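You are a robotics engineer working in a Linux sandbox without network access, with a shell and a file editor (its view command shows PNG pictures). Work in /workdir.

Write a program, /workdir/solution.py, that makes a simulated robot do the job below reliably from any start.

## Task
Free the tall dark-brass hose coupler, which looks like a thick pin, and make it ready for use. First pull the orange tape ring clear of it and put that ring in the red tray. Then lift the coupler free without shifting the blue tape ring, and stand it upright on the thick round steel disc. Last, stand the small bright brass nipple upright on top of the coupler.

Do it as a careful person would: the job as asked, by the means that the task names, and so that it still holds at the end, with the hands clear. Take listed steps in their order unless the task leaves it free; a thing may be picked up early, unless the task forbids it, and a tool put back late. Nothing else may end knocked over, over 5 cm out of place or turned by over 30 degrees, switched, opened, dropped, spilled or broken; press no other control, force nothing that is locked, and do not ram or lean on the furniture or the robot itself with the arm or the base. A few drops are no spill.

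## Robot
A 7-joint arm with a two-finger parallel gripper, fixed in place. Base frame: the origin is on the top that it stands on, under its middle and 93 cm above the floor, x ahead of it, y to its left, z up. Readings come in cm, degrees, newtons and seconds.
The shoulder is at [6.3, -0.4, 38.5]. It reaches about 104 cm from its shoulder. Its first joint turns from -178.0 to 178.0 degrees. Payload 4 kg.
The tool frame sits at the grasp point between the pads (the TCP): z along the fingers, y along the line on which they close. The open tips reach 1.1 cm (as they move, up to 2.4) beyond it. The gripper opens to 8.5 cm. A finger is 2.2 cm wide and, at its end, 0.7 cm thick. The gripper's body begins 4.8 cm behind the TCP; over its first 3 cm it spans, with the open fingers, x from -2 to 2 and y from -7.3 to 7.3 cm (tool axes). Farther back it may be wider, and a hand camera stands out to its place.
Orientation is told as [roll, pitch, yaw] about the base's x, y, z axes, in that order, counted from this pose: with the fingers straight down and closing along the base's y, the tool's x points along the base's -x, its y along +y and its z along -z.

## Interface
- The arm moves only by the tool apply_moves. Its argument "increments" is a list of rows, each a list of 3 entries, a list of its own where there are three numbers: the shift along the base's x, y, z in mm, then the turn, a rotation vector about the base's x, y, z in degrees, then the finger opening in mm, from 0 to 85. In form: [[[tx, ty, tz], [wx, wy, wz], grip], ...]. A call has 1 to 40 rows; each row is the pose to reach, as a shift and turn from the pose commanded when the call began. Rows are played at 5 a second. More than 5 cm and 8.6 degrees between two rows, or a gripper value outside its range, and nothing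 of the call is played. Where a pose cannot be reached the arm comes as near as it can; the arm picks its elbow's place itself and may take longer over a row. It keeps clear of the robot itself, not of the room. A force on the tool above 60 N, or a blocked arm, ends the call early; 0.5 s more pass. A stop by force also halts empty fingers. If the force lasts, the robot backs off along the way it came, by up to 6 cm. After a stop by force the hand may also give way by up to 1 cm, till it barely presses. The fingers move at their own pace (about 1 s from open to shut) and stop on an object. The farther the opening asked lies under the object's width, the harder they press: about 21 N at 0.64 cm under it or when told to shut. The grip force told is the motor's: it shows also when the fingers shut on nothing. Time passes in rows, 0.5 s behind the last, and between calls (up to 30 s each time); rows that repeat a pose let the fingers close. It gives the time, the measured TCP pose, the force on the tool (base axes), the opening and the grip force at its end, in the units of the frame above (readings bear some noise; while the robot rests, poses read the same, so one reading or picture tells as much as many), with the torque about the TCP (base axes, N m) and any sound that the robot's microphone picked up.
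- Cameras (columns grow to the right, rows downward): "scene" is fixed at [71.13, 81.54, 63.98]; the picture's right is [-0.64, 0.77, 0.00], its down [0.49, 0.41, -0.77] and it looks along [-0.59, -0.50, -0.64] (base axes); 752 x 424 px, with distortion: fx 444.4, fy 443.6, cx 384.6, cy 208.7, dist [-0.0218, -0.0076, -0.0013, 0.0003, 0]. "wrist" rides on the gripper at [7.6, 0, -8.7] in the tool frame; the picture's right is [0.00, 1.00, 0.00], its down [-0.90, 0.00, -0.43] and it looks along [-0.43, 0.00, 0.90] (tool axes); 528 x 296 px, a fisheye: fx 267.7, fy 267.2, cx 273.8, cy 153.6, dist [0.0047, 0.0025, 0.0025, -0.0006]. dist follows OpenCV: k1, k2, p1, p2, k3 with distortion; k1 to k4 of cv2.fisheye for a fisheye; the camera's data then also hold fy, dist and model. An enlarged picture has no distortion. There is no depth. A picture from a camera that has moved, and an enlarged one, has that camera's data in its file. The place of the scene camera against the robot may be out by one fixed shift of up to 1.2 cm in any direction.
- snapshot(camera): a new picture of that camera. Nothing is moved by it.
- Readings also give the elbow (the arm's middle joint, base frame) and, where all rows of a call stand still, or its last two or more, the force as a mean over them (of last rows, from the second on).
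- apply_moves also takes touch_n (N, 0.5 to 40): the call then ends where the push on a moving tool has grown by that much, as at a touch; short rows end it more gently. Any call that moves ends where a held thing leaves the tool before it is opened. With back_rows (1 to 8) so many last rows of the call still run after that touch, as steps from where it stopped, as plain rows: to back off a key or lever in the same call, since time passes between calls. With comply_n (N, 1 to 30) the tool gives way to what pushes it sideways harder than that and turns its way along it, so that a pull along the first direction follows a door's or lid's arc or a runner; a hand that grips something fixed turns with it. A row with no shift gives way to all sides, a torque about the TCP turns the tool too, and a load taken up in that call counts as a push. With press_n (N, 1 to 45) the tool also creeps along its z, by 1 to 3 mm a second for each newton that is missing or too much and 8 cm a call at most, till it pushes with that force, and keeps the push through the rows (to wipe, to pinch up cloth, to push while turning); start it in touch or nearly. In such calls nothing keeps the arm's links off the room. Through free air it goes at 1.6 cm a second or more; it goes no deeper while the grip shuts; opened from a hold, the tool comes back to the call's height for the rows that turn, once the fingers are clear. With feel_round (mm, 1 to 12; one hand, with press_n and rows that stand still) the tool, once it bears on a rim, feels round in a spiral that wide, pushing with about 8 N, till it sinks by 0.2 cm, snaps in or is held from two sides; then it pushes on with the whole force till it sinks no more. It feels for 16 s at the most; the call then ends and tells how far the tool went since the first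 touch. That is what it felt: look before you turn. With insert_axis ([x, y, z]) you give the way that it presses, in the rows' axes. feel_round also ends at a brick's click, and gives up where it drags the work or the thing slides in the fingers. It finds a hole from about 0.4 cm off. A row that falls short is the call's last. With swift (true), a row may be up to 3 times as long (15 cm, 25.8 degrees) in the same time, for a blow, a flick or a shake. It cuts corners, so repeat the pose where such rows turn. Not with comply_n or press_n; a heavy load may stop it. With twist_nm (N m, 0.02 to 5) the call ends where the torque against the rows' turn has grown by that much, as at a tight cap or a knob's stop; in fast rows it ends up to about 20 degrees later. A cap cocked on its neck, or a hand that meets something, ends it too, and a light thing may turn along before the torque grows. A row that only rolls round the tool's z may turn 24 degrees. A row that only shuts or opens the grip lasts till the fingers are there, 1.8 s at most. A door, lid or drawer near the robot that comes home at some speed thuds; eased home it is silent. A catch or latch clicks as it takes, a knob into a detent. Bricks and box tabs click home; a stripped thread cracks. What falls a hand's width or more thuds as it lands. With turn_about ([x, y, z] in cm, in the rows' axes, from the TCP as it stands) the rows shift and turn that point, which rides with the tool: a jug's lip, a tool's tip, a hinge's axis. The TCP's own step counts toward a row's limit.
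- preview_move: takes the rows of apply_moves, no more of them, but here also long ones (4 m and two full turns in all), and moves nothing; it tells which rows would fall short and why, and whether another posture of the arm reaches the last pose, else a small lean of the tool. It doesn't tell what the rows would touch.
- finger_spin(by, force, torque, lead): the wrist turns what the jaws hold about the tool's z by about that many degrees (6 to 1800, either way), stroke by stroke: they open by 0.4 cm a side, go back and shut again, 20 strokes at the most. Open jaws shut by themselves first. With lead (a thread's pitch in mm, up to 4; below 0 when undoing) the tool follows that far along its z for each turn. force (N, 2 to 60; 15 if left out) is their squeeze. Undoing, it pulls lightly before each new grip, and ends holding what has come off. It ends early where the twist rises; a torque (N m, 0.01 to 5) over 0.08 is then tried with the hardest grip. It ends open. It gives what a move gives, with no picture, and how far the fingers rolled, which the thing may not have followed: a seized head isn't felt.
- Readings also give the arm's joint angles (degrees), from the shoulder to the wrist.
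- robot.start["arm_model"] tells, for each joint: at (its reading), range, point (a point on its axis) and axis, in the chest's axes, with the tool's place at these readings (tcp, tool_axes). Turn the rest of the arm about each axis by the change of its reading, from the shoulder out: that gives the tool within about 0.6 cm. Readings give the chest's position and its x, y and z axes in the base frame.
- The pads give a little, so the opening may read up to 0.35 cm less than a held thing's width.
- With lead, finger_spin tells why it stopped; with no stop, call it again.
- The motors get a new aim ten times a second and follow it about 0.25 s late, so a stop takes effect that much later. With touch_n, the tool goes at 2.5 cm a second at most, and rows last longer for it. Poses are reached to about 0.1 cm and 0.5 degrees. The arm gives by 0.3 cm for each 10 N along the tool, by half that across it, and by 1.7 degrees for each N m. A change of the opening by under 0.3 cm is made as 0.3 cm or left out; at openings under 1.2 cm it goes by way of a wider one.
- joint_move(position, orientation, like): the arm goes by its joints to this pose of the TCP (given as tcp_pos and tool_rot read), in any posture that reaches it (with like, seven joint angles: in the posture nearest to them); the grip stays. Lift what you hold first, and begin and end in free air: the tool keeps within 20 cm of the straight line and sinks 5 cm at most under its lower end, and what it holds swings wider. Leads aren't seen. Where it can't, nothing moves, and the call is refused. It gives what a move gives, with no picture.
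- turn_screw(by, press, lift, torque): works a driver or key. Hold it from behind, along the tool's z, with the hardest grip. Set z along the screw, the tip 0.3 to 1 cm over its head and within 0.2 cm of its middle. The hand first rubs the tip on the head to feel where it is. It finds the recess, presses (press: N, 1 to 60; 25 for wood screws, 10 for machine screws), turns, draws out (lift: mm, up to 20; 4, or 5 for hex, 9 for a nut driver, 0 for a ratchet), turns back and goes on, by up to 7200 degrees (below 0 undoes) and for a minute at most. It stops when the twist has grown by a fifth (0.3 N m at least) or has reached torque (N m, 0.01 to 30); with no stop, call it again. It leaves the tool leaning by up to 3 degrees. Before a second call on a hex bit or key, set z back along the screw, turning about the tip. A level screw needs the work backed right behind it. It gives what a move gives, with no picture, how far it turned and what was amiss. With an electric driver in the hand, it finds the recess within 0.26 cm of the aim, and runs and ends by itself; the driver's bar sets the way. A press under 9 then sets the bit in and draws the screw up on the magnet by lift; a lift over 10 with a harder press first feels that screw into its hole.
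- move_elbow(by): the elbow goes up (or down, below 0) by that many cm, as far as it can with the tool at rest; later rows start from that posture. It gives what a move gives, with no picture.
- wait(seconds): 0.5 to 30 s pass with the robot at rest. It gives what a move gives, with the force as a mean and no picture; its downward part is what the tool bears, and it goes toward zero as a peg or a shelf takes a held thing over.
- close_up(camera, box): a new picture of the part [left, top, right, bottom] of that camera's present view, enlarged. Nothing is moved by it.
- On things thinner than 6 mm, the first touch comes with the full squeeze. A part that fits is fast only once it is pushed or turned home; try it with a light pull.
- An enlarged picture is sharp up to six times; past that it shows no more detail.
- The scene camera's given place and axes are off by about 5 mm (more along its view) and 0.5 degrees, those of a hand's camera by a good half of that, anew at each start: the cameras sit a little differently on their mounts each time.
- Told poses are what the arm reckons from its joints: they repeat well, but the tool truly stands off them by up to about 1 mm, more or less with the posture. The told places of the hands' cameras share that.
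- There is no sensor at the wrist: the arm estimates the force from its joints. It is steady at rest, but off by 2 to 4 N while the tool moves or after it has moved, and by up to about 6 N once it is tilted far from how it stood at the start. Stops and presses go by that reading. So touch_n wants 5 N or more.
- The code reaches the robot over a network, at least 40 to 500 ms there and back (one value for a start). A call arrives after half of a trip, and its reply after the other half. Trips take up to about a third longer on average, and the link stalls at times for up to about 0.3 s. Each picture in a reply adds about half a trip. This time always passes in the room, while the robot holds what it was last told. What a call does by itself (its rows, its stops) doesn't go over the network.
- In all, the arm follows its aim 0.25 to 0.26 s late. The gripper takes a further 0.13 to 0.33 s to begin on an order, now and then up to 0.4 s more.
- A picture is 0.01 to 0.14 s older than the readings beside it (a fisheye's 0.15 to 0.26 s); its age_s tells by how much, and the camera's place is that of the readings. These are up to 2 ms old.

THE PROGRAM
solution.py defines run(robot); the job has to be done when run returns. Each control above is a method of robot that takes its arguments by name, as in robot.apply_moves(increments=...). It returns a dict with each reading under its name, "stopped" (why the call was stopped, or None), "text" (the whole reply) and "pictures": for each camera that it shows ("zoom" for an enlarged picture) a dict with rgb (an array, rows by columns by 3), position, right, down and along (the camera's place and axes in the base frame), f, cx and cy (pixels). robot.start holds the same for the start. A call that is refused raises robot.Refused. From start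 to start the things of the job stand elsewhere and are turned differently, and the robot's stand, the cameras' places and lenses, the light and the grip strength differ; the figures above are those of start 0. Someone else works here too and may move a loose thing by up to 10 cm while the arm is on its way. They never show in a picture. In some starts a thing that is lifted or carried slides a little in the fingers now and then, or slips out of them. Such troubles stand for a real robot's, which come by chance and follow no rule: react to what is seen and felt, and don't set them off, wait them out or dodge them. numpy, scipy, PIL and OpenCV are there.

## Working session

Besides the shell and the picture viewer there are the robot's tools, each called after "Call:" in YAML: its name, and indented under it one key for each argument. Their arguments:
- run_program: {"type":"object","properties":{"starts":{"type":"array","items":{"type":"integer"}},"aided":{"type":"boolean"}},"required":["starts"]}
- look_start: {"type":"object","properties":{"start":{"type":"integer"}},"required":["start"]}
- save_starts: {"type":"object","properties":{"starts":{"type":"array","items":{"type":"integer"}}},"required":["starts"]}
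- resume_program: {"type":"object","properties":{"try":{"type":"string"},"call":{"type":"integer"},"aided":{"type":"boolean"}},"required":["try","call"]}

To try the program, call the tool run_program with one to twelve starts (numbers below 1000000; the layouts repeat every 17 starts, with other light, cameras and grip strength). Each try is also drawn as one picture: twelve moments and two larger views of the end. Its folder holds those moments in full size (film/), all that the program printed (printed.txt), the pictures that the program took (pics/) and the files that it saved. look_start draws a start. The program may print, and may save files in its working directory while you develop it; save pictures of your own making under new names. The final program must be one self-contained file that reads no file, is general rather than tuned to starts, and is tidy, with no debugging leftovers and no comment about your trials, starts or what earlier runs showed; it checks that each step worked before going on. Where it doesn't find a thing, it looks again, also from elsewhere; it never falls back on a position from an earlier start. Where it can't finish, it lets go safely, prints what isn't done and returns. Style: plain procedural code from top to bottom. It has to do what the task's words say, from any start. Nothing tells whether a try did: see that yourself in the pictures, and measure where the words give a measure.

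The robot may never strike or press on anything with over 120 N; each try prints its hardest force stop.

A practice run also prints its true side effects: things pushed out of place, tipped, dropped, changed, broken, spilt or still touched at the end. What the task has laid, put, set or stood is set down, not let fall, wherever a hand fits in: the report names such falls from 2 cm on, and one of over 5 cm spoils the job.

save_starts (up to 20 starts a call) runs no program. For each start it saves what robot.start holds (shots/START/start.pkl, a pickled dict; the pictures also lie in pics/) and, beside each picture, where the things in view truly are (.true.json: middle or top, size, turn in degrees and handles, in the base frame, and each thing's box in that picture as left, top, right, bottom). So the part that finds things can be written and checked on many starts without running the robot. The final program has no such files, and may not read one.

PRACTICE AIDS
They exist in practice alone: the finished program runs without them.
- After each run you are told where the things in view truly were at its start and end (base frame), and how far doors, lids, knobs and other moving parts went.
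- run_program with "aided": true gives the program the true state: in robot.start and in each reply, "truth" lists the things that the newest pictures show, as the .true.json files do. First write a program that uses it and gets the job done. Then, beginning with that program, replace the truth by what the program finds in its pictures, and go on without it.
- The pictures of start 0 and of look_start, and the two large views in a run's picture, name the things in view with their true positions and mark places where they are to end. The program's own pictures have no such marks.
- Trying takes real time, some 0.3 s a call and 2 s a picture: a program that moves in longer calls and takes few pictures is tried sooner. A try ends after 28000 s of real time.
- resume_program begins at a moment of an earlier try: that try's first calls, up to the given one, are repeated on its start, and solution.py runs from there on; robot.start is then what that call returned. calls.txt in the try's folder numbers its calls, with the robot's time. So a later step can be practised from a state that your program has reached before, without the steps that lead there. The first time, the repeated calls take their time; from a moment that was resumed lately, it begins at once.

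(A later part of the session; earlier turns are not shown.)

View /workdir/m.png

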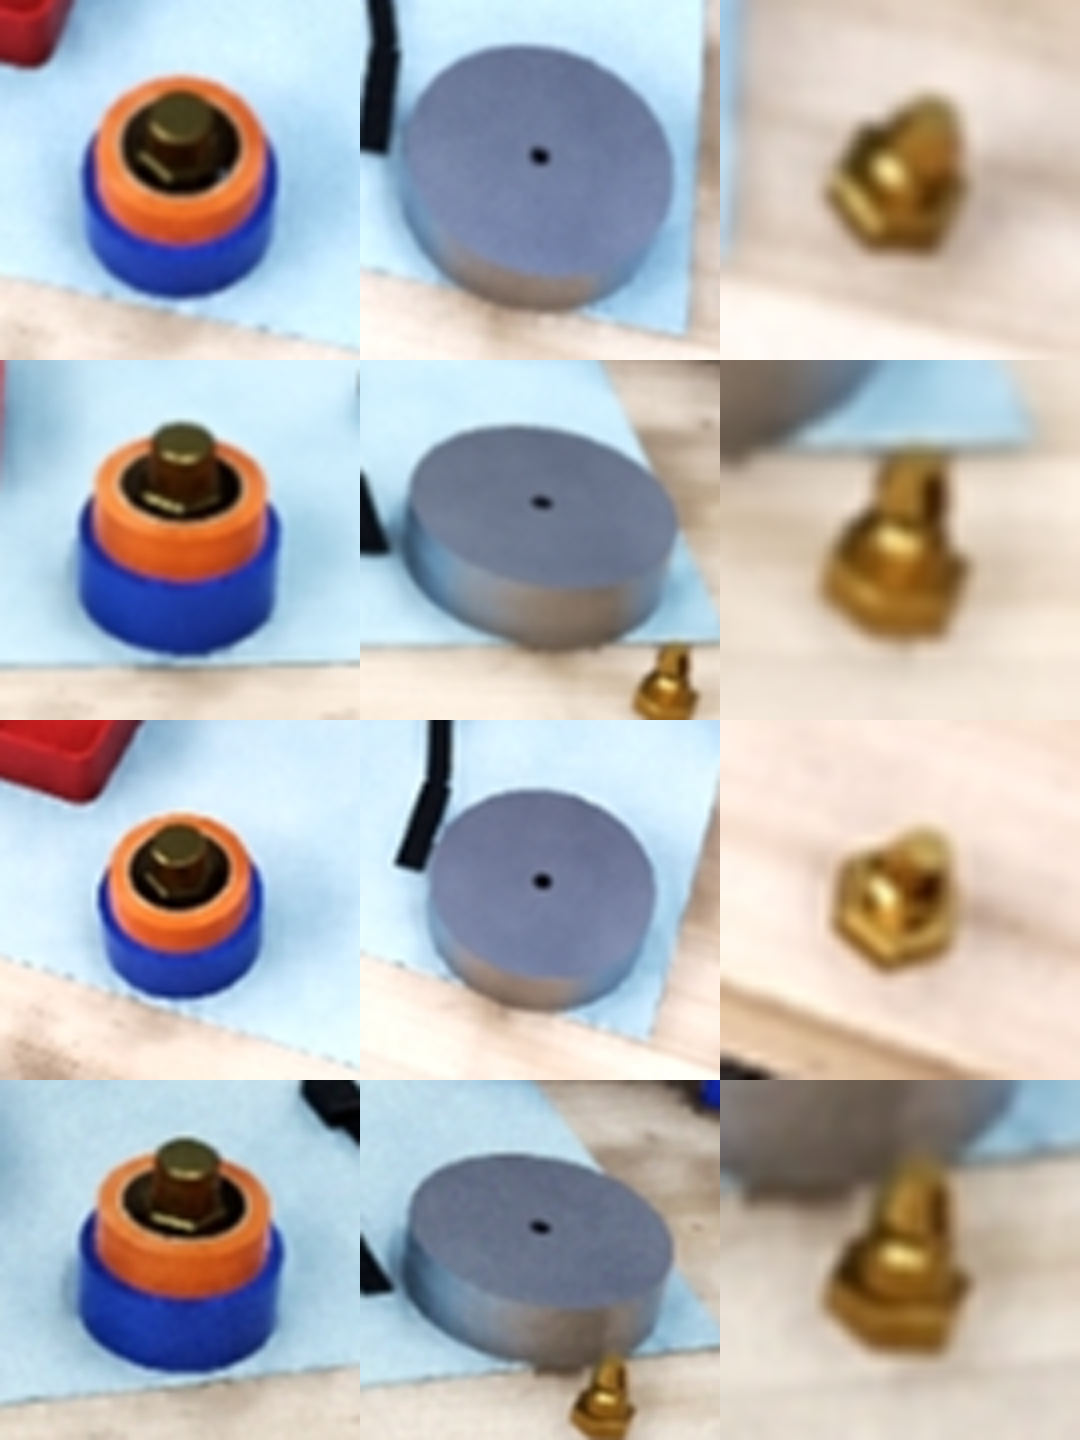

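View /workdir/m1.png

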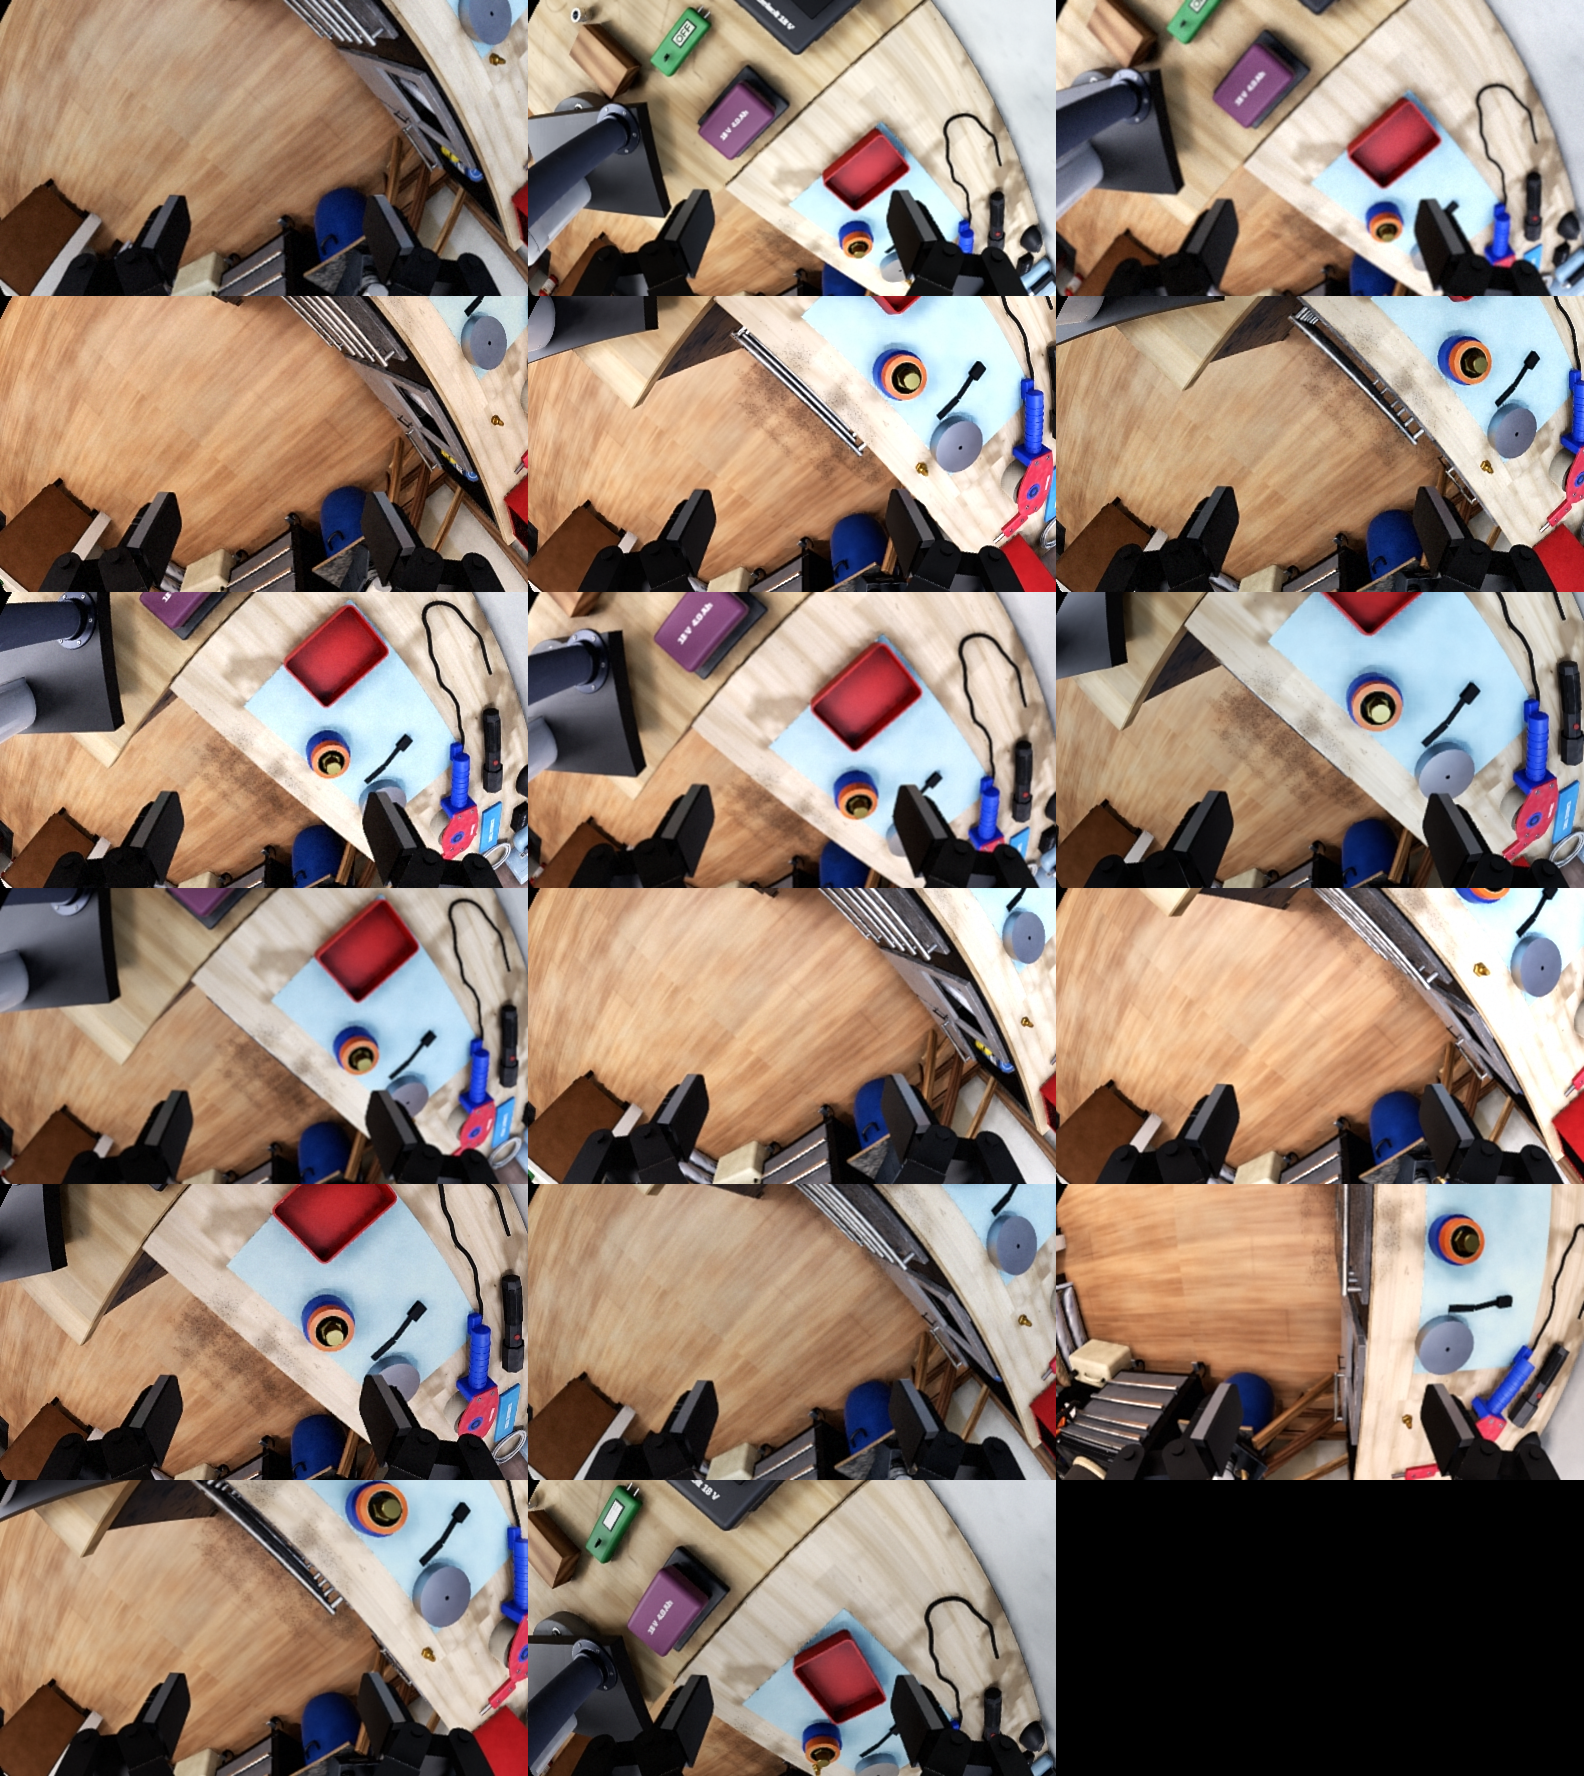

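```bash
cd /workdir; cat > solution.py <<'E'
import numpy as np, pickle, time
from scipy.spatial.transform import Rotation as Rot
R0=np.diag([-1.,1,-1])
def rot_of(r): return Rot.from_euler('xyz',r['tool_rot'],degrees=True).as_matrix()@R0
def frame(head,lean):
    h,l=np.radians([head,lean]);u=np.array([np.cos(h),np.sin(h),0]);e=np.array([0,0,1.])
    z=np.sin(l)*u-np.cos(l)*e;x=np.cos(l)*u+np.sin(l)*e
    return np.column_stack([x,np.cross(z,x),z])
S={}
def go(robot,p,R,g,step=3.0,**kw):
    p=np.array(p,float);p0=np.array(S['r']['tcp_pos']);Ra=rot_of(S['r'])
    w=Rot.from_matrix(R@Ra.T).as_rotvec(degrees=True)
    n=int(max(1,np.ceil(np.linalg.norm(p-p0)/step),np.ceil(np.linalg.norm(w)/7)))
    rows=[[list((p-p0)*10*k/n),list(w*k/n),g] for k in list(range(1,n+1))+[n]]
    t=time.time()
    S['r']=robot.apply_moves(increments=rows,**kw)
    print('go',p,'->',S['r']['tcp_pos'],S['r']['tool_rot'],S['r']['joint angles'],S['r']['stopped'],list(S['r']['pictures']),round(time.time()-t,1))
    return S['r']
def proj(pic,P):
    d=np.array(P)-pic['position'];c=np.array([d@pic['right'],d@pic['down'],d@pic['along']])
    if pic.get('model')=='fisheye':
        r=np.hypot(*c[:2]);th=np.arctan2(r,c[2]);return np.array([pic['cx'],pic['cy']])+pic['f']*th*c[:2]/r
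    return np.array([pic['cx'],pic['cy']])+pic['f']*c[:2]/c[2]
def zoom(robot,cam,P,rad):
    pic=S['r']['pictures'][cam];c=proj(pic,P);r=rad*pic['f']/np.linalg.norm(np.array(P)-pic['position'])
    box=[int(c[0]-r),int(c[1]-r),int(c[0]+r),int(c[1]+r)]
    try:
        z=robot.close_up(camera=cam,box=box)
        print(cam,box,{k:(v.shape if k=='rgb' else v) for k,v in z['pictures']['zoom'].items()}, z['text'], list(z))
    except robot.Refused as e: print('refused',box,e)
def run(robot):
    S['r']=robot.start
    T={t['name']:np.array(t['centre']) for t in robot.start['truth']}
    c=T['hose coupler'];n=T['hose nipple'];d=T['steel flange']
    az=lambda p:np.degrees(np.arctan2(p[1],p[0]-6))
    zoom(robot,'scene',c,6);zoom(robot,'scene',n,3);zoom(robot,'scene',d,7)
    r=go(robot,[c[0],c[1],20],frame(az(c),0),85)
    print(r['text']); print(list(r))
    zoom(robot,'scene',np.array([c[0],c[1],28]),14)
    zoom(robot,'wrist',c,5)
    r=go(robot,[c[0],c[1],11],frame(az(c),20),85)
    zoom(robot,'wrist',c,5)
    r=go(robot,[d[0],d[1],11],frame(az(d),30),85)
    zoom(robot,'wrist',d,7)
    r=go(robot,[n[0],n[1],9],frame(az(n),45),50)
    zoom(robot,'wrist',n,3)
    zoom(robot,'scene',np.array([n[0]-3,n[1]-5,14]),14)
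    r=go(robot,[n[0],n[1],25],frame(az(n),45),0)
    r=go(robot,[c[0]+10,c[1]-15,20],frame(45,0),0)
    zoom(robot,'scene',np.array([c[0]+10,c[1]-15,28]),14)
    print(robot.preview_move(increments=[[[400,400,0],[0,0,0],0]]))
E
```

```text
(no output)
```

Call:
run_program:
  starts: [5]
  aided: true

```text
start 5: the program crashed; ended at 4 s after 4 calls; force stops 0; side effects: none; picture: runs/002_start5/film.png
truly, at the start (base frame, cm): nineteen millimetre orange insulating tape middle [19.8, 55.2, 4.2], turned -45.0 degrees; red sorting tray middle [2.8, 55.2, 2.1], turned -45.0 degrees; hose coupler middle [19.8, 55.2, 3.8], turned -45.0 degrees; steel flange middle [31.4, 68.2, 1.7], turned -45.0 degrees; hose nipple middle [39.2, 64.9, 1.5], turned -16.0 degrees; thirty millimetre blue insulating tape middle [19.8, 55.2, 1.8], turned -45.0 degrees; battery pack middle [-8.1, 32.9, 4.6], turned 45.0 degrees; repair mat middle [16.2, 63.6, 0.2], turned -43.0 degrees; battery holder middle [-8.1, 32.9, 1.0], turned 45.0 degrees
truly, at the end (base frame, cm): nineteen millimetre orange insulating tape middle [19.8, 55.2, 4.2], turned -45.0 degrees; red sorting tray middle [2.8, 55.2, 2.1], turned -45.0 degrees; hose coupler middle [19.8, 55.2, 3.8], turned -45.0 degrees; steel flange middle [31.4, 68.2, 1.7], turned -45.0 degrees; hose nipple middle [39.2, 64.9, 1.5], turned -16.0 degrees; thirty millimetre blue insulating tape middle [19.8, 55.2, 1.8], turned -45.0 degrees; repair mat middle [16.2, 63.6, 0.2], turned -43.0 degrees; strap buckle middle [22.0, 67.6, 1.0], turned -35.0 degrees; orange screwdriver middle [18.5, 61.6, -14.0], turned 139.0 degrees; first bench drawer middle [10.9, 56.3, -14.0], slid to 0.0 (shut 0.0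, open 39.7); black screwdriver middle [22.2, 66.0, -14.0], turned 133.0 degrees; black cable middle [3.2, 79.8, 0.5]; blue screwdriver middle [7.5, 46.9, -14.0], turned 143.0 degrees; battery pack middle [-8.1, 32.9, 4.6], turned 45.0 degrees; tape dispenser middle [32.4, 87.4, 3.6], turned 19.0 degrees; battery holder middle [-8.1, 32.9, 1.0], turned 45.0 degrees
truly, parts that move: first bench drawer slides from 0 (shut) to 397 (open) mm: 0 at the start, 0 to 0 on the way, 0 at the end
7022, 0.712 , 0.    ]), 'down': array([ 0.3642, -0.3592, -0.8592]), 'along': array([-0.6118,  0.6033, -0.5116]), 'f': 2976.2, 'cx': 185.0, 'cy': -174.9, 'age_s': 0.048, 'rgb': (421, 752, 3)} 5.24 times; it has an f, cx and cy of its own ['stopped', 'text', '5.24 times; it has an f, cx and cy of its own', 'truth', 'pictures']
scene [550, 306, 590, 346] {'position': array([63.61,  4.24, 56.36]), 'right': array([0.7022, 0.712 , 0.    ]), 'down': array([ 0.3642, -0.3592, -0.8592]), 'along': array([-0.6118,  0.6033, -0.5116]), 'f': 5903.2, 'cx': -1556.9, 'cy': -1016.3, 'age_s': 0.041, 'rgb': (421, 752, 3)} 10.39 times; it has an f, cx and cy of its own ['stopped', 'text', '10.39 times; it has an f, cx and cy of its own', 'truth', 'pictures']
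scene [491, 245, 579, 333] {'position': array([63.61,  4.24, 56.36]), 'right': array([0.7022, 0.712 , 0.    ]), 'down': array([ 0.3642, -0.3592, -0.8592]), 'along': array([-0.6118,  0.6033, -0.5116]), 'f': 2692.4, 'cx': -338.7, 'cy': -172.5, 'age_s': 0.02, 'rgb': (421, 752, 3)} 4.74 times; it has an f, cx and cy of its own ['stopped', 'text', '4.74 times; it has an f, cx and cy of its own', 'truth', 'pictures']
go [19.8 55.2 20. ] -> [19.81, 55.18, 19.95] [0.1, -0.2, -104.0] [84.8, 46.6, 16.6, 76.4, -13.8, 59.2, 10.0] None [] 8.2
t: 4.3
tcp_pos: [19.81, 55.18, 19.95]
tool_rot: [0.1, -0.2, -104.0]
ft_force: [-0.6, 0.4, 1.1]
ft_torque: [0.08, -0.01, 0.07]
grip_width: 8.5
finger_force: 0.0
joint angles: [84.8, 46.6, 16.6, 76.4, -13.8, 59.2, 10.0]
elbow: [9.4, 30.49, 67.2]
joints allow a turn about the tool's z of: [210.0, -210.0]
chest position: [0.0, -0.03, 38.49]
chest axes: [[1.0, 0.0, 0.0], [0.0, 1.0, 0.0], [0.0, 0.0, 1.0]]
['stopped', 'text', 't', 'tcp_pos', 'tool_rot', 'ft_force', 'ft_torque', 'grip_width', 'finger_force', 'joint angles', 'elbow', "joints allow a turn about the tool's z of", 'chest position', 'chest axes', 'truth', 'pictures']
Traceback (most recent call last):
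  File "solution.py", line 39, in run
    zoom(robot,'scene',np.array([c[0],c[1],28]),14)
    ~~~~^^^^^^^^^^^^^^^^^^^^^^^^^^^^^^^^^^^^^^^^^^^
  File "solution.py", line 25, in zoom
    pic=S['r']['pictures'][cam];c=proj(pic,P);r=rad*pic['f']/np.linalg.norm(np.array(P)-pic['position'])
        ~~~~~~~~~~~~~~~~~~^^^^^
KeyError: 'scene'
```

```bash
cd /workdir; python3 - <<'E'
s=open('solution.py').read()
s=s.replace("pic=S['r']['pictures'][cam];","pic=robot.snapshot(camera=cam)['pictures'][cam];")
s=s.replace("print(cam,box,{k:(v.shape if k=='rgb' else v) for k,v in z['pictures']['zoom'].items()}, z['text'], list(z))","print(cam,box,{k:(v.shape if k=='rgb' else np.round(v,3).tolist()) for k,v in z['pictures']['zoom'].items()})")
s=s.replace("print(r['text']); print(list(r))","")
open('solution.py','w').write(s)
E
ls runs/002_start5 runs/002_start5/*; cat runs/002_start5/calls.txt
```

```text
runs/002_start5/calls.txt
runs/002_start5/film.png
runs/002_start5/printed.txt
runs/002_start5/solution.py

runs/002_start5:
calls.txt
film
film.png
pics
printed.txt
solution.py

runs/002_start5/film:
00_0s.png
01_0s.png
02_0s.png
03_0s.png
04_0s.png
05_0s.png
06_4s.png
07_4s.png
08_4s.png
09_4s.png
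10_4s.png
11_4s.png

runs/002_start5/pics:
000_scene.json
000_scene.png
000_wrist.json
000_wrist.png
001_zoom.json
001_zoom.png
002_zoom.json
002_zoom.png
003_zoom.json
003_zoom.png
1 0.1 s close_up
2 0.2 s close_up
3 0.4 s close_up
4 4.3 s apply_moves
```

Call:
run_program:
  starts: [5]
  aided: true

```text
start 5: the program ran to its end; ended at 18 s after 27 calls; force stops 0; side effects: none; picture: runs/003_start5/film.png
truly, at the start (base frame, cm): nineteen millimetre orange insulating tape middle [19.8, 55.2, 4.2], turned -45.0 degrees; red sorting tray middle [2.8, 55.2, 2.1], turned -45.0 degrees; hose coupler middle [19.8, 55.2, 3.8], turned -45.0 degrees; steel flange middle [31.4, 68.2, 1.7], turned -45.0 degrees; hose nipple middle [39.2, 64.9, 1.5], turned -16.0 degrees; thirty millimetre blue insulating tape middle [19.8, 55.2, 1.8], turned -45.0 degrees; battery pack middle [-8.1, 32.9, 4.6], turned 45.0 degrees; repair mat middle [16.2, 63.6, 0.2], turned -43.0 degrees; battery holder middle [-8.1, 32.9, 1.0], turned 45.0 degrees
truly, at the end (base frame, cm): nineteen millimetre orange insulating tape middle [19.8, 55.2, 4.2], turned -45.0 degrees; red sorting tray middle [2.8, 55.2, 2.1], turned -45.0 degrees; hose coupler middle [19.8, 55.2, 3.8], turned -45.0 degrees; steel flange middle [31.4, 68.2, 1.7], turned -45.0 degrees; hose nipple middle [39.2, 64.9, 1.5], turned -16.0 degrees; thirty millimetre blue insulating tape middle [19.8, 55.2, 1.8], turned -45.0 degrees; repair mat middle [16.2, 63.6, 0.2], turned -43.0 degrees; strap buckle middle [22.0, 67.6, 1.0], turned -35.0 degrees; orange screwdriver middle [18.5, 61.6, -14.0], turned 139.0 degrees; blue screwdriver middle [7.5, 46.9, -14.0], turned 143.0 degrees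; black screwdriver middle [22.2, 66.0, -14.0], turned 133.0 degrees; battery pack middle [-8.1, 32.9, 4.6], turned 45.0 degrees; first bench drawer middle [10.9, 56.3, -14.0], slid to 0.0 (shut 0.0, open 39.7); battery holder middle [-8.1, 32.9, 1.0], turned 45.0 degrees
truly, parts that move: first bench drawer slides from 0 (shut) to 397 (open) mm: 0 at the start, 0 to 0 on the way, 0 at the end
[0.364, -0.359, -0.859], 'along': [-0.612, 0.603, -0.512], 'f': 853.2, 'cx': 349.0, 'cy': 223.8, 'age_s': 0.041, 'rgb': (421, 752, 3)}
{'stopped': None, 'text': 'would fall short: row 1 (row 1: joint 4 at its end (1 is at the shoulder); short by 30.2 cm and 0.0 degrees; no clear posture reaches the last pose from here)', 'would fall short': 'row 1 (row 1: joint 4 at its end (1 is at the shoulder); short by 30.2 cm and 0.0 degrees; no clear posture reaches the last pose from here)', 'truth': [{'name': 'nineteen millimetre orange insulating tape', 'centre': [19.8, 55.2, 4.2], 'size': [6.4, 6.4, 1.9], 'yaw': -45.0, 'tilt': 0, 'foot_top_z': [3.3, 5.2]}, {'name': 'red sorting tray', 'centre': [2.8, 55.2, 2.1], 'size': [14.0, 10.0, 3.5], 'yaw': -45.0, 'tilt': 0, 'foot_top_z': [0.3, 3.8]}, {'name': 'hose coupler', 'centre': [19.8, 55.2, 3.8], 'size': [3.2, 2.8, 7.0], 'yaw': -45.0, 'tilt': 0, 'foot_top_z': [0.3, 7.3]}, {'name': 'steel flange', 'centre': [31.4, 68.2, 1.7], 'size': [10.0, 10.0, 2.8], 'yaw': -45.0, 'tilt': 0, 'foot_top_z': [0.3, 3.1]}, {'name': 'hose nipple', 'centre': [39.2, 64.9, 1.5], 'size': [2.3, 2.0, 3.0], 'yaw': -16.0, 'tilt': 0, 'foot_top_z': [0.0, 3.0]}, {'name': 'thirty millimetre blue insulating tape', 'centre': [19.8, 55.2, 1.8], 'size': [7.6, 7.6, 3.0], 'yaw': -45.0, 'tilt': 0, 'foot_top_z': [0.3, 3.3]}, {'name': 'repair mat', 'centre': [16.2, 63.6, 0.2], 'size':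 [25.0, 40.0, 0.3], 'yaw': -43.0, 'tilt': 0, 'foot_top_z': [0.0, 0.3]}, {'name': 'strap buckle', 'centre': [22.0, 67.6, 1.0], 'size': [12.6, 2.3, 1.3], 'yaw': -35.0, 'tilt': 0, 'foot_top_z': [0.3, 1.6]}, {'name': 'orange screwdriver', 'centre': [18.5, 61.6, -14.0], 'size': [22.8, 2.8, 2.4], 'yaw': 139.0, 'tilt': 1, 'foot_top_z': [-15.3, -12.6]}, {'name': 'blue screwdriver', 'centre': [7.5, 46.9, -14.0], 'size': [18.4, 2.8, 2.4], 'yaw': 143.0, 'tilt': 1, 'foot_top_z': [-15.3, -12.7]}, {'name': 'black screwdriver', 'centre': [22.2, 66.0, -14.0], 'size': [24.4, 2.8, 2.4], 'yaw': 133.0, 'tilt': 1, 'foot_top_z': [-15.3, -12.6]}, {'name': 'battery pack', 'centre': [-8.1, 32.9, 4.6], 'size': [7.6, 11.2, 5.2], 'yaw': 45.0, 'tilt': 0, 'foot_top_z': [2.0, 7.2]}, {'name': 'first bench drawer', 'centre': [10.9, 56.3, -14.0], 'handles': [[26.7, 40.5, -11.2]], 'moves': 'slides', 'axis': [0.71, -0.71, 0.0], 'now': 0.0, 'shut_open': [0.0, 39.7]}, {'name': 'battery holder', 'centre': [-8.1, 32.9, 1.0], 'size': [10.0, 14.0, 2.0], 'yaw': 45.0, 'tilt': 0, 'foot_top_z': [0.0, 2.0]}], 'pictures': {}}
```

```bash
cd /workdir; cut -c1-260 runs/003_start5/printed.txt | head -20; ls runs/003_start5/pics/*.png; cat > mont.py <<'E'
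import sys,cv2,numpy as np
out=sys.argv[1];cols=int(sys.argv[2]);W=int(sys.argv[3])
ims=[]
for f in sys.argv[4:]:
    im=cv2.imread(f);im=cv2.resize(im,(W,int(W*0.5625)),interpolation=cv2.INTER_AREA)
    cv2.putText(im,f.split('/')[-1][:-4],(3,14),0,0.45,(0,255,0),1);ims.append(im)
while len(ims)%cols: ims.append(ims[0]*0)
cv2.imwrite(out,np.vstack([np.hstack(ims[i:i+cols]) for i in range(0,len(ims),cols)]))
E
python3 mont.py m.png 2 752 runs/003_start5/pics/*zoom.png
```

```text
scene [381, 242, 461, 322] {'position': [63.61, 4.24, 56.36], 'right': [0.702, 0.712, 0.0], 'down': [0.364, -0.359, -0.859], 'along': [-0.612, 0.603, -0.512], 'f': 2976.2, 'cx': 185.0, 'cy': -174.9, 'age_s': 0.021, 'rgb': (421, 752, 3)}
scene [550, 306, 590, 346] {'position': [63.61, 4.24, 56.36], 'right': [0.702, 0.712, 0.0], 'down': [0.364, -0.359, -0.859], 'along': [-0.612, 0.603, -0.512], 'f': 5903.2, 'cx': -1556.9, 'cy': -1016.3, 'age_s': 0.05, 'rgb': (421, 752, 3)}
scene [491, 245, 579, 333] {'position': [63.61, 4.24, 56.36], 'right': [0.702, 0.712, 0.0], 'down': [0.364, -0.359, -0.859], 'along': [-0.612, 0.603, -0.512], 'f': 2692.4, 'cx': -338.7, 'cy': -172.5, 'age_s': 0.035, 'rgb': (421, 752, 3)}
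go [19.8 55.2 20. ] -> [19.83, 55.22, 19.95] [0.1, -0.3, -103.9] [84.7, 46.7, 16.6, 76.1, -13.9, 59.4, 10.1] None [] 8.4
scene [319, 21, 537, 239] {'position': [63.61, 4.24, 56.36], 'right': [0.702, 0.712, 0.0], 'down': [0.364, -0.359, -0.859], 'along': [-0.612, 0.603, -0.512], 'f': 1092.0, 'cx': 292.2, 'cy': 362.0, 'age_s': 0.019, 'rgb': (421, 752, 3)}
wrist [221, 62, 324, 165] {'position': [21.67, 62.63, 28.63], 'right': [0.971, -0.24, 0.002], 'down': [-0.217, -0.874, 0.434], 'along': [-0.103, -0.422, -0.901], 'f': 1301.4, 'cx': 270.7, 'cy': 470.6, 'age_s': 0.194, 'rgb': (528, 528, 3)}
go [19.8 55.2 11. ] -> [19.85, 55.15, 11.03] [-0.2, 20.3, -104.2] [84.0, 46.9, 12.6, 104.2, -45.3, 12.7, 41.9] None [] 3.8
wrist [200, 116, 345, 261] {'position': [20.89, 59.14, 21.83], 'right': [0.97, -0.245, -0.004], 'down': [-0.243, -0.966, 0.09], 'along': [-0.026, -0.086, -0.996], 'f': 898.3, 'cx': 268.8, 'cy': 133.2, 'age_s': 0.19, 'rgb': (528, 528, 3)}
go [31.4 68.2 11. ] -> [31.3, 68.24, 11.0] [0.1, 29.9, -110.5] [78.6, 58.8, 16.9, 78.9, -44.6, 17.6, 35.8] None [] 4.8
wrist [184, 113, 364, 293] {'position': [32.14, 70.34, 22.33], 'right': [0.936, -0.351, 0.002], 'down': [-0.35, -0.934, -0.077], 'along': [0.028, 0.072, -0.997], 'f': 684.1, 'cx': 263.1, 'cy': 113.3, 'age_s': 0.167, 'rgb': (528, 528, 3)}
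go [39.2 64.9  9. ] -> [39.3, 64.92, 9.04] [-0.2, 45.1, -117.1] [49.3, 64.0, -22.1, 91.5, -30.3, -22.7, 45.0] None [] 4.0
wrist [230, 193, 314, 277] {'position': [38.97, 64.2, 20.55], 'right': [0.891, -0.453, -0.003], 'down': [-0.428, -0.839, -0.336], 'along': [0.15, 0.301, -0.942], 'f': 1493.4, 'cx': 275.0, 'cy': -221.6, 'age_s': 0.197, 'rgb': (528, 528, 3)}
scene [439, 153, 651, 365] {'position': [63.61, 4.24, 56.36], 'right': [0.702, 0.712, 0.0], 'down': [0.364, -0.359, -0.859], 'along': [-0.612, 0.603, -0.512], 'f': 1117.7, 'cx': 58.5, 'cy': 109.9, 'age_s': 0.029, 'rgb': (421, 752, 3)}
go [39.2 64.9 25. ] -> [39.21, 64.85, 24.91] [0.3, 45.0, -117.1] [63.0, 43.3, 0.1, 92.0, -45.2, -0.3, 45.1] None [] 6.2
go [29.8 40.2 20. ] -> [29.76, 40.18, 20.0] [-0.2, 0.0, -134.8] [85.0, 39.7, 40.4, 100.4, -31.9, 52.0, 14.4] None [] 8.4
scene [263, 60, 542, 339] {'position': [63.61, 4.24, 56.36], 'right': [0.702, 0.712, 0.0], 'down': [0.364, -0.359, -0.859], 'along': [-0.612, 0.603, -0.512], 'f': 853.2, 'cx': 349.0, 'cy': 223.8, 'age_s': 0.041, 'rgb': (421, 752, 3)}
{'stopped': None, 'text': 'would fall short: row 1 (row 1: joint 4 at its end (1 is at the shoulder); short by 30.2 cm and 0.0 degrees; no clear posture reaches the last pose from here)', 'would fall short': 'row 1 (row 1: joint 4 at its end (1 is at the shoul
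runs/003_start5/pics/000_scene.png
runs/003_start5/pics/000_wrist.png
runs/003_start5/pics/001_scene.png
runs/003_start5/pics/002_zoom.png
runs/003_start5/pics/003_scene.png
runs/003_start5/pics/004_zoom.png
runs/003_start5/pics/005_scene.png
runs/003_start5/pics/006_zoom.png
runs/003_start5/pics/008_scene.png
runs/003_start5/pics/009_zoom.png
runs/003_start5/pics/010_wrist.png
runs/003_start5/pics/011_zoom.png
runs/003_start5/pics/013_wrist.png
runs/003_start5/pics/014_zoom.png
runs/003_start5/pics/016_wrist.png
runs/003_start5/pics/017_zoom.png
runs/003_start5/pics/020_wrist.png
runs/003_start5/pics/021_zoom.png
runs/003_start5/pics/022_scene.png
runs/003_start5/pics/023_zoom.png
runs/003_start5/pics/027_scene.png
runs/003_start5/pics/028_zoom.png
```

View /workdir/m.png

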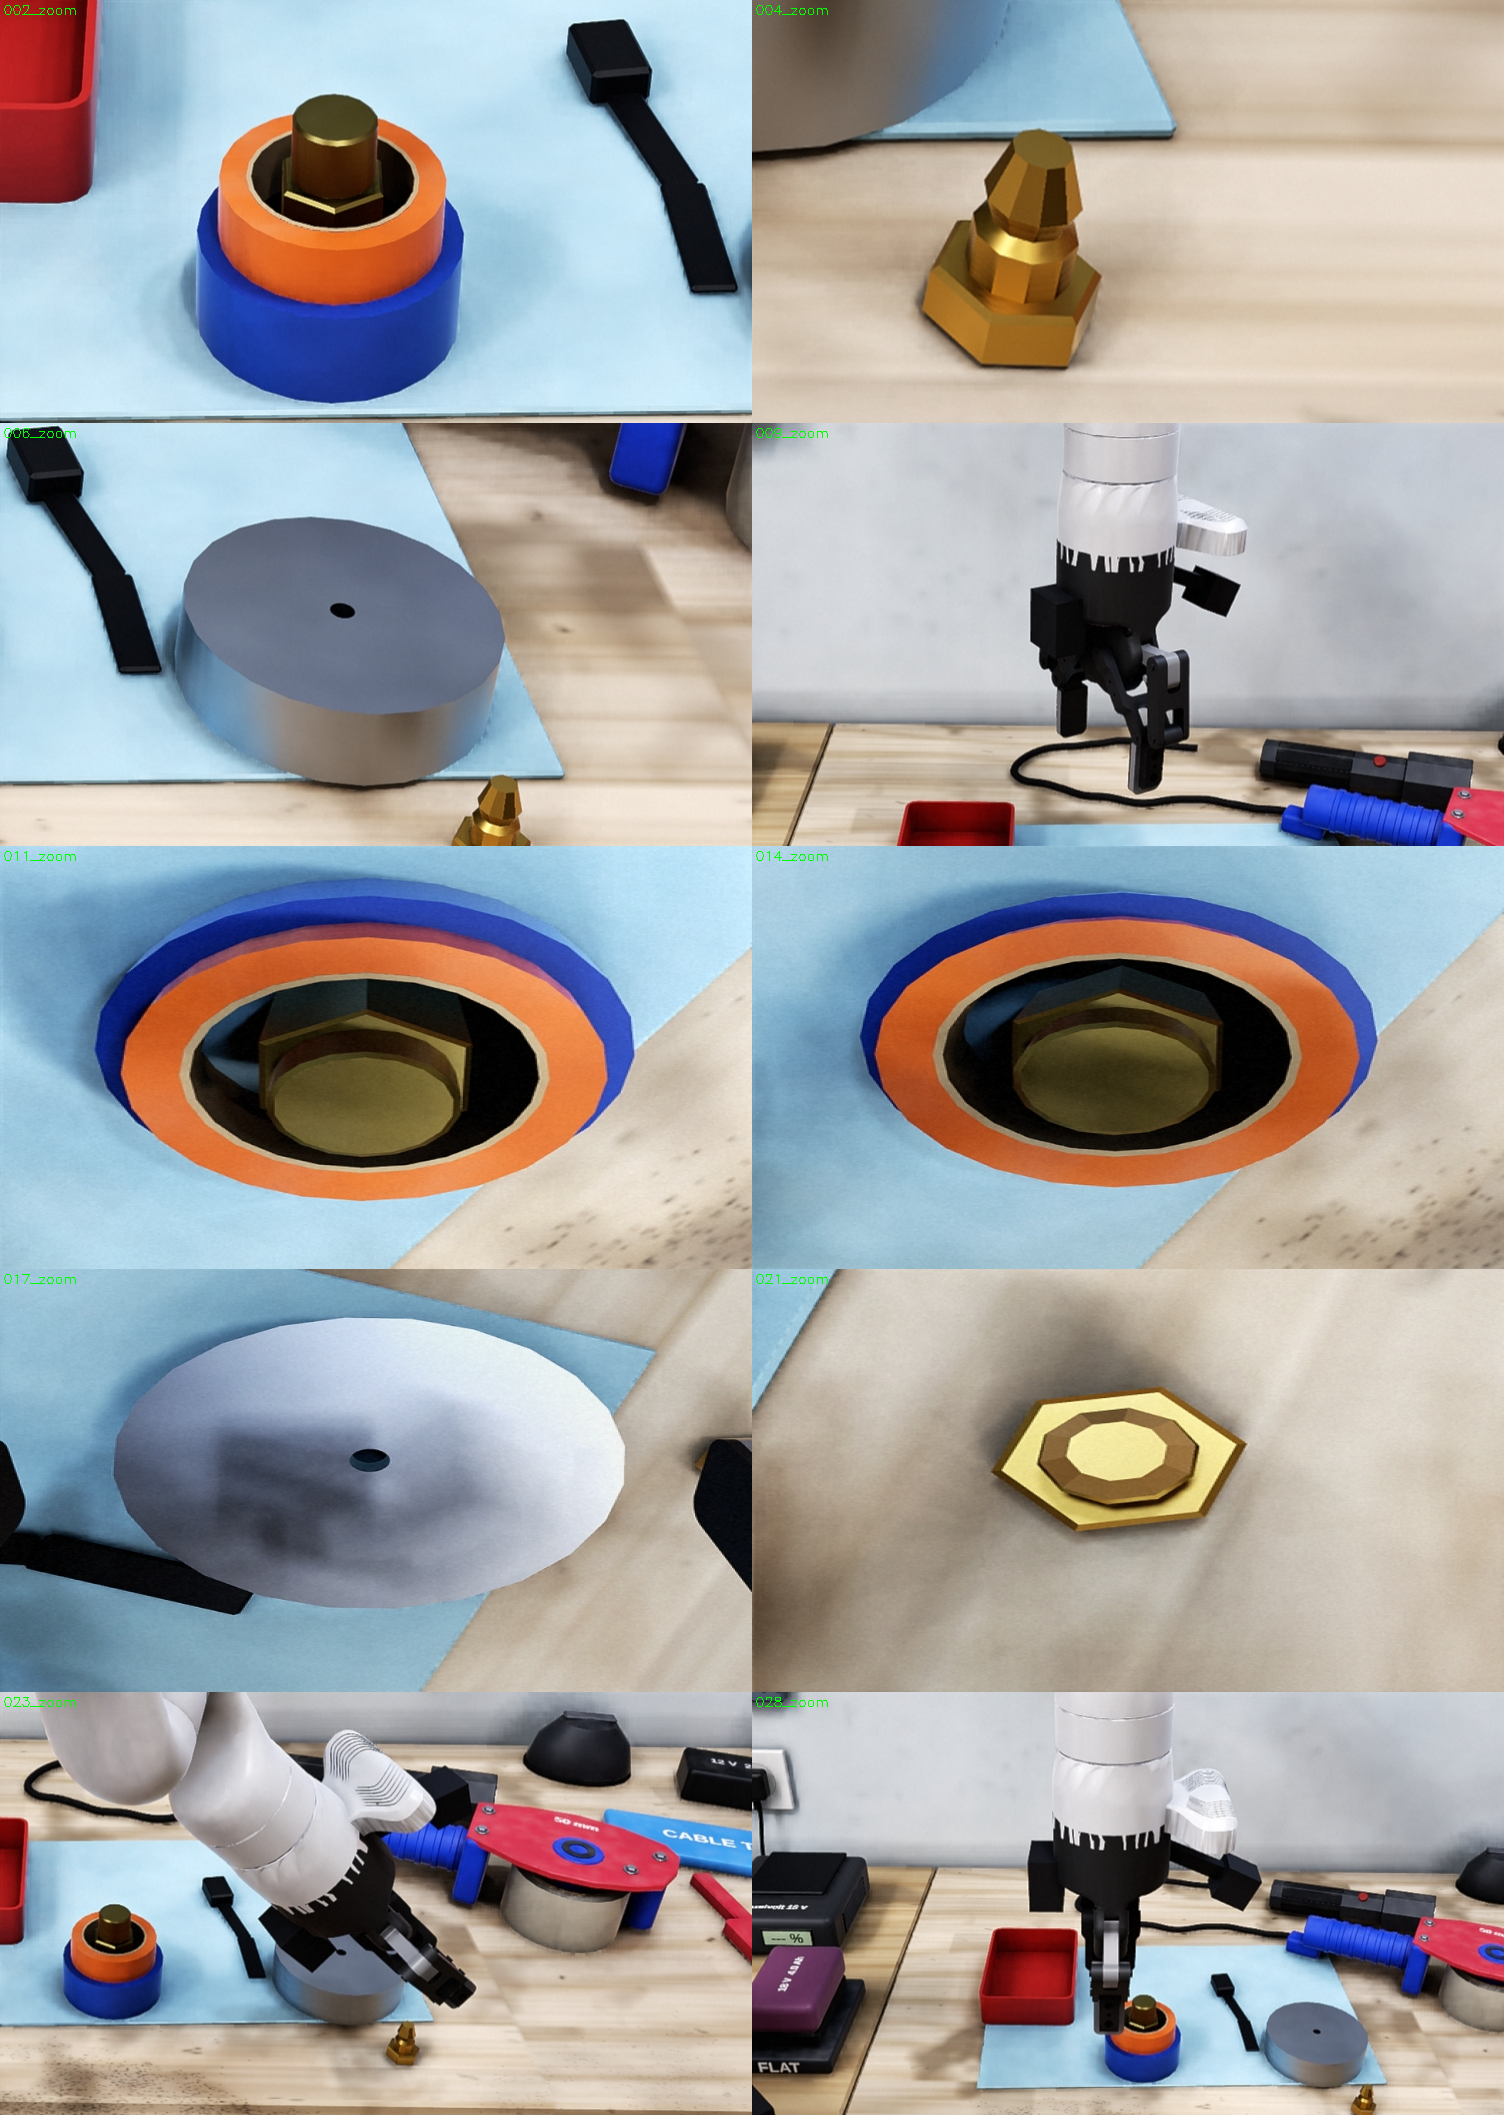

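```bash
cd /workdir; cat > dv.py <<'E'
import numpy as np, cv2, json, glob, pickle
from scipy.spatial.transform import Rotation as Rot
def load(p):
    d=json.load(open(p.replace('.png','.json')))
    d={k:(np.array(v,float) if isinstance(v,list) else v) for k,v in d.items()}
    d['rgb']=cv2.imread(p)[...,::-1].copy();return d
def ray(pic,u,v):
    return pic['along']+pic['right']*(u-pic['cx'])/pic['f']+pic['down']*(v-pic['cy'])/pic['f']
def pj(pic,P):
    d=np.asarray(P)-pic['position'];z=d@pic['along']
    return np.stack([pic['cx']+pic['f']*(d@pic['right'])/z,pic['cy']+pic['f']*(d@pic['down'])/z],-1)
E
python3 - <<'E'
from dv import *
p=load('runs/003_start5/pics/028_zoom.png')
im=cv2.resize(p['rgb'],None,fx=3,fy=3,interpolation=cv2.INTER_CUBIC)
im=(255*(im/255.)**0.5).astype(np.uint8)
T=np.array([29.76,40.18,20]);u=np.array([.7071,.7071,0]);y=np.array([.7071,-.7071,0])
for x in range(-8,12,2):
  for z in range(-22,5,2):
    q=(pj(p,T+x*u+np.array([0,0,-z]))+.5)*3
    cv2.circle(im,(int(q[0]),int(q[1])),2,(255,0,0) if x and z else (0,255,0),-1)
    if x==-8: cv2.putText(im,str(z),(int(q[0])-40,int(q[1])),0,.5,(255,255,0),1)
a=im[:1100,650:1650]
p=load('runs/003_start5/pics/004_zoom.png')
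b=cv2.resize(p['rgb'][90:400,140:400],None,fx=3,fy=3,interpolation=cv2.INTER_CUBIC)
c=np.zeros((1100,780,3),np.uint8);c[:930]=b
cv2.imwrite('m.png',np.hstack([a,c])[...,::-1])
E
```

```text
(no output)
```

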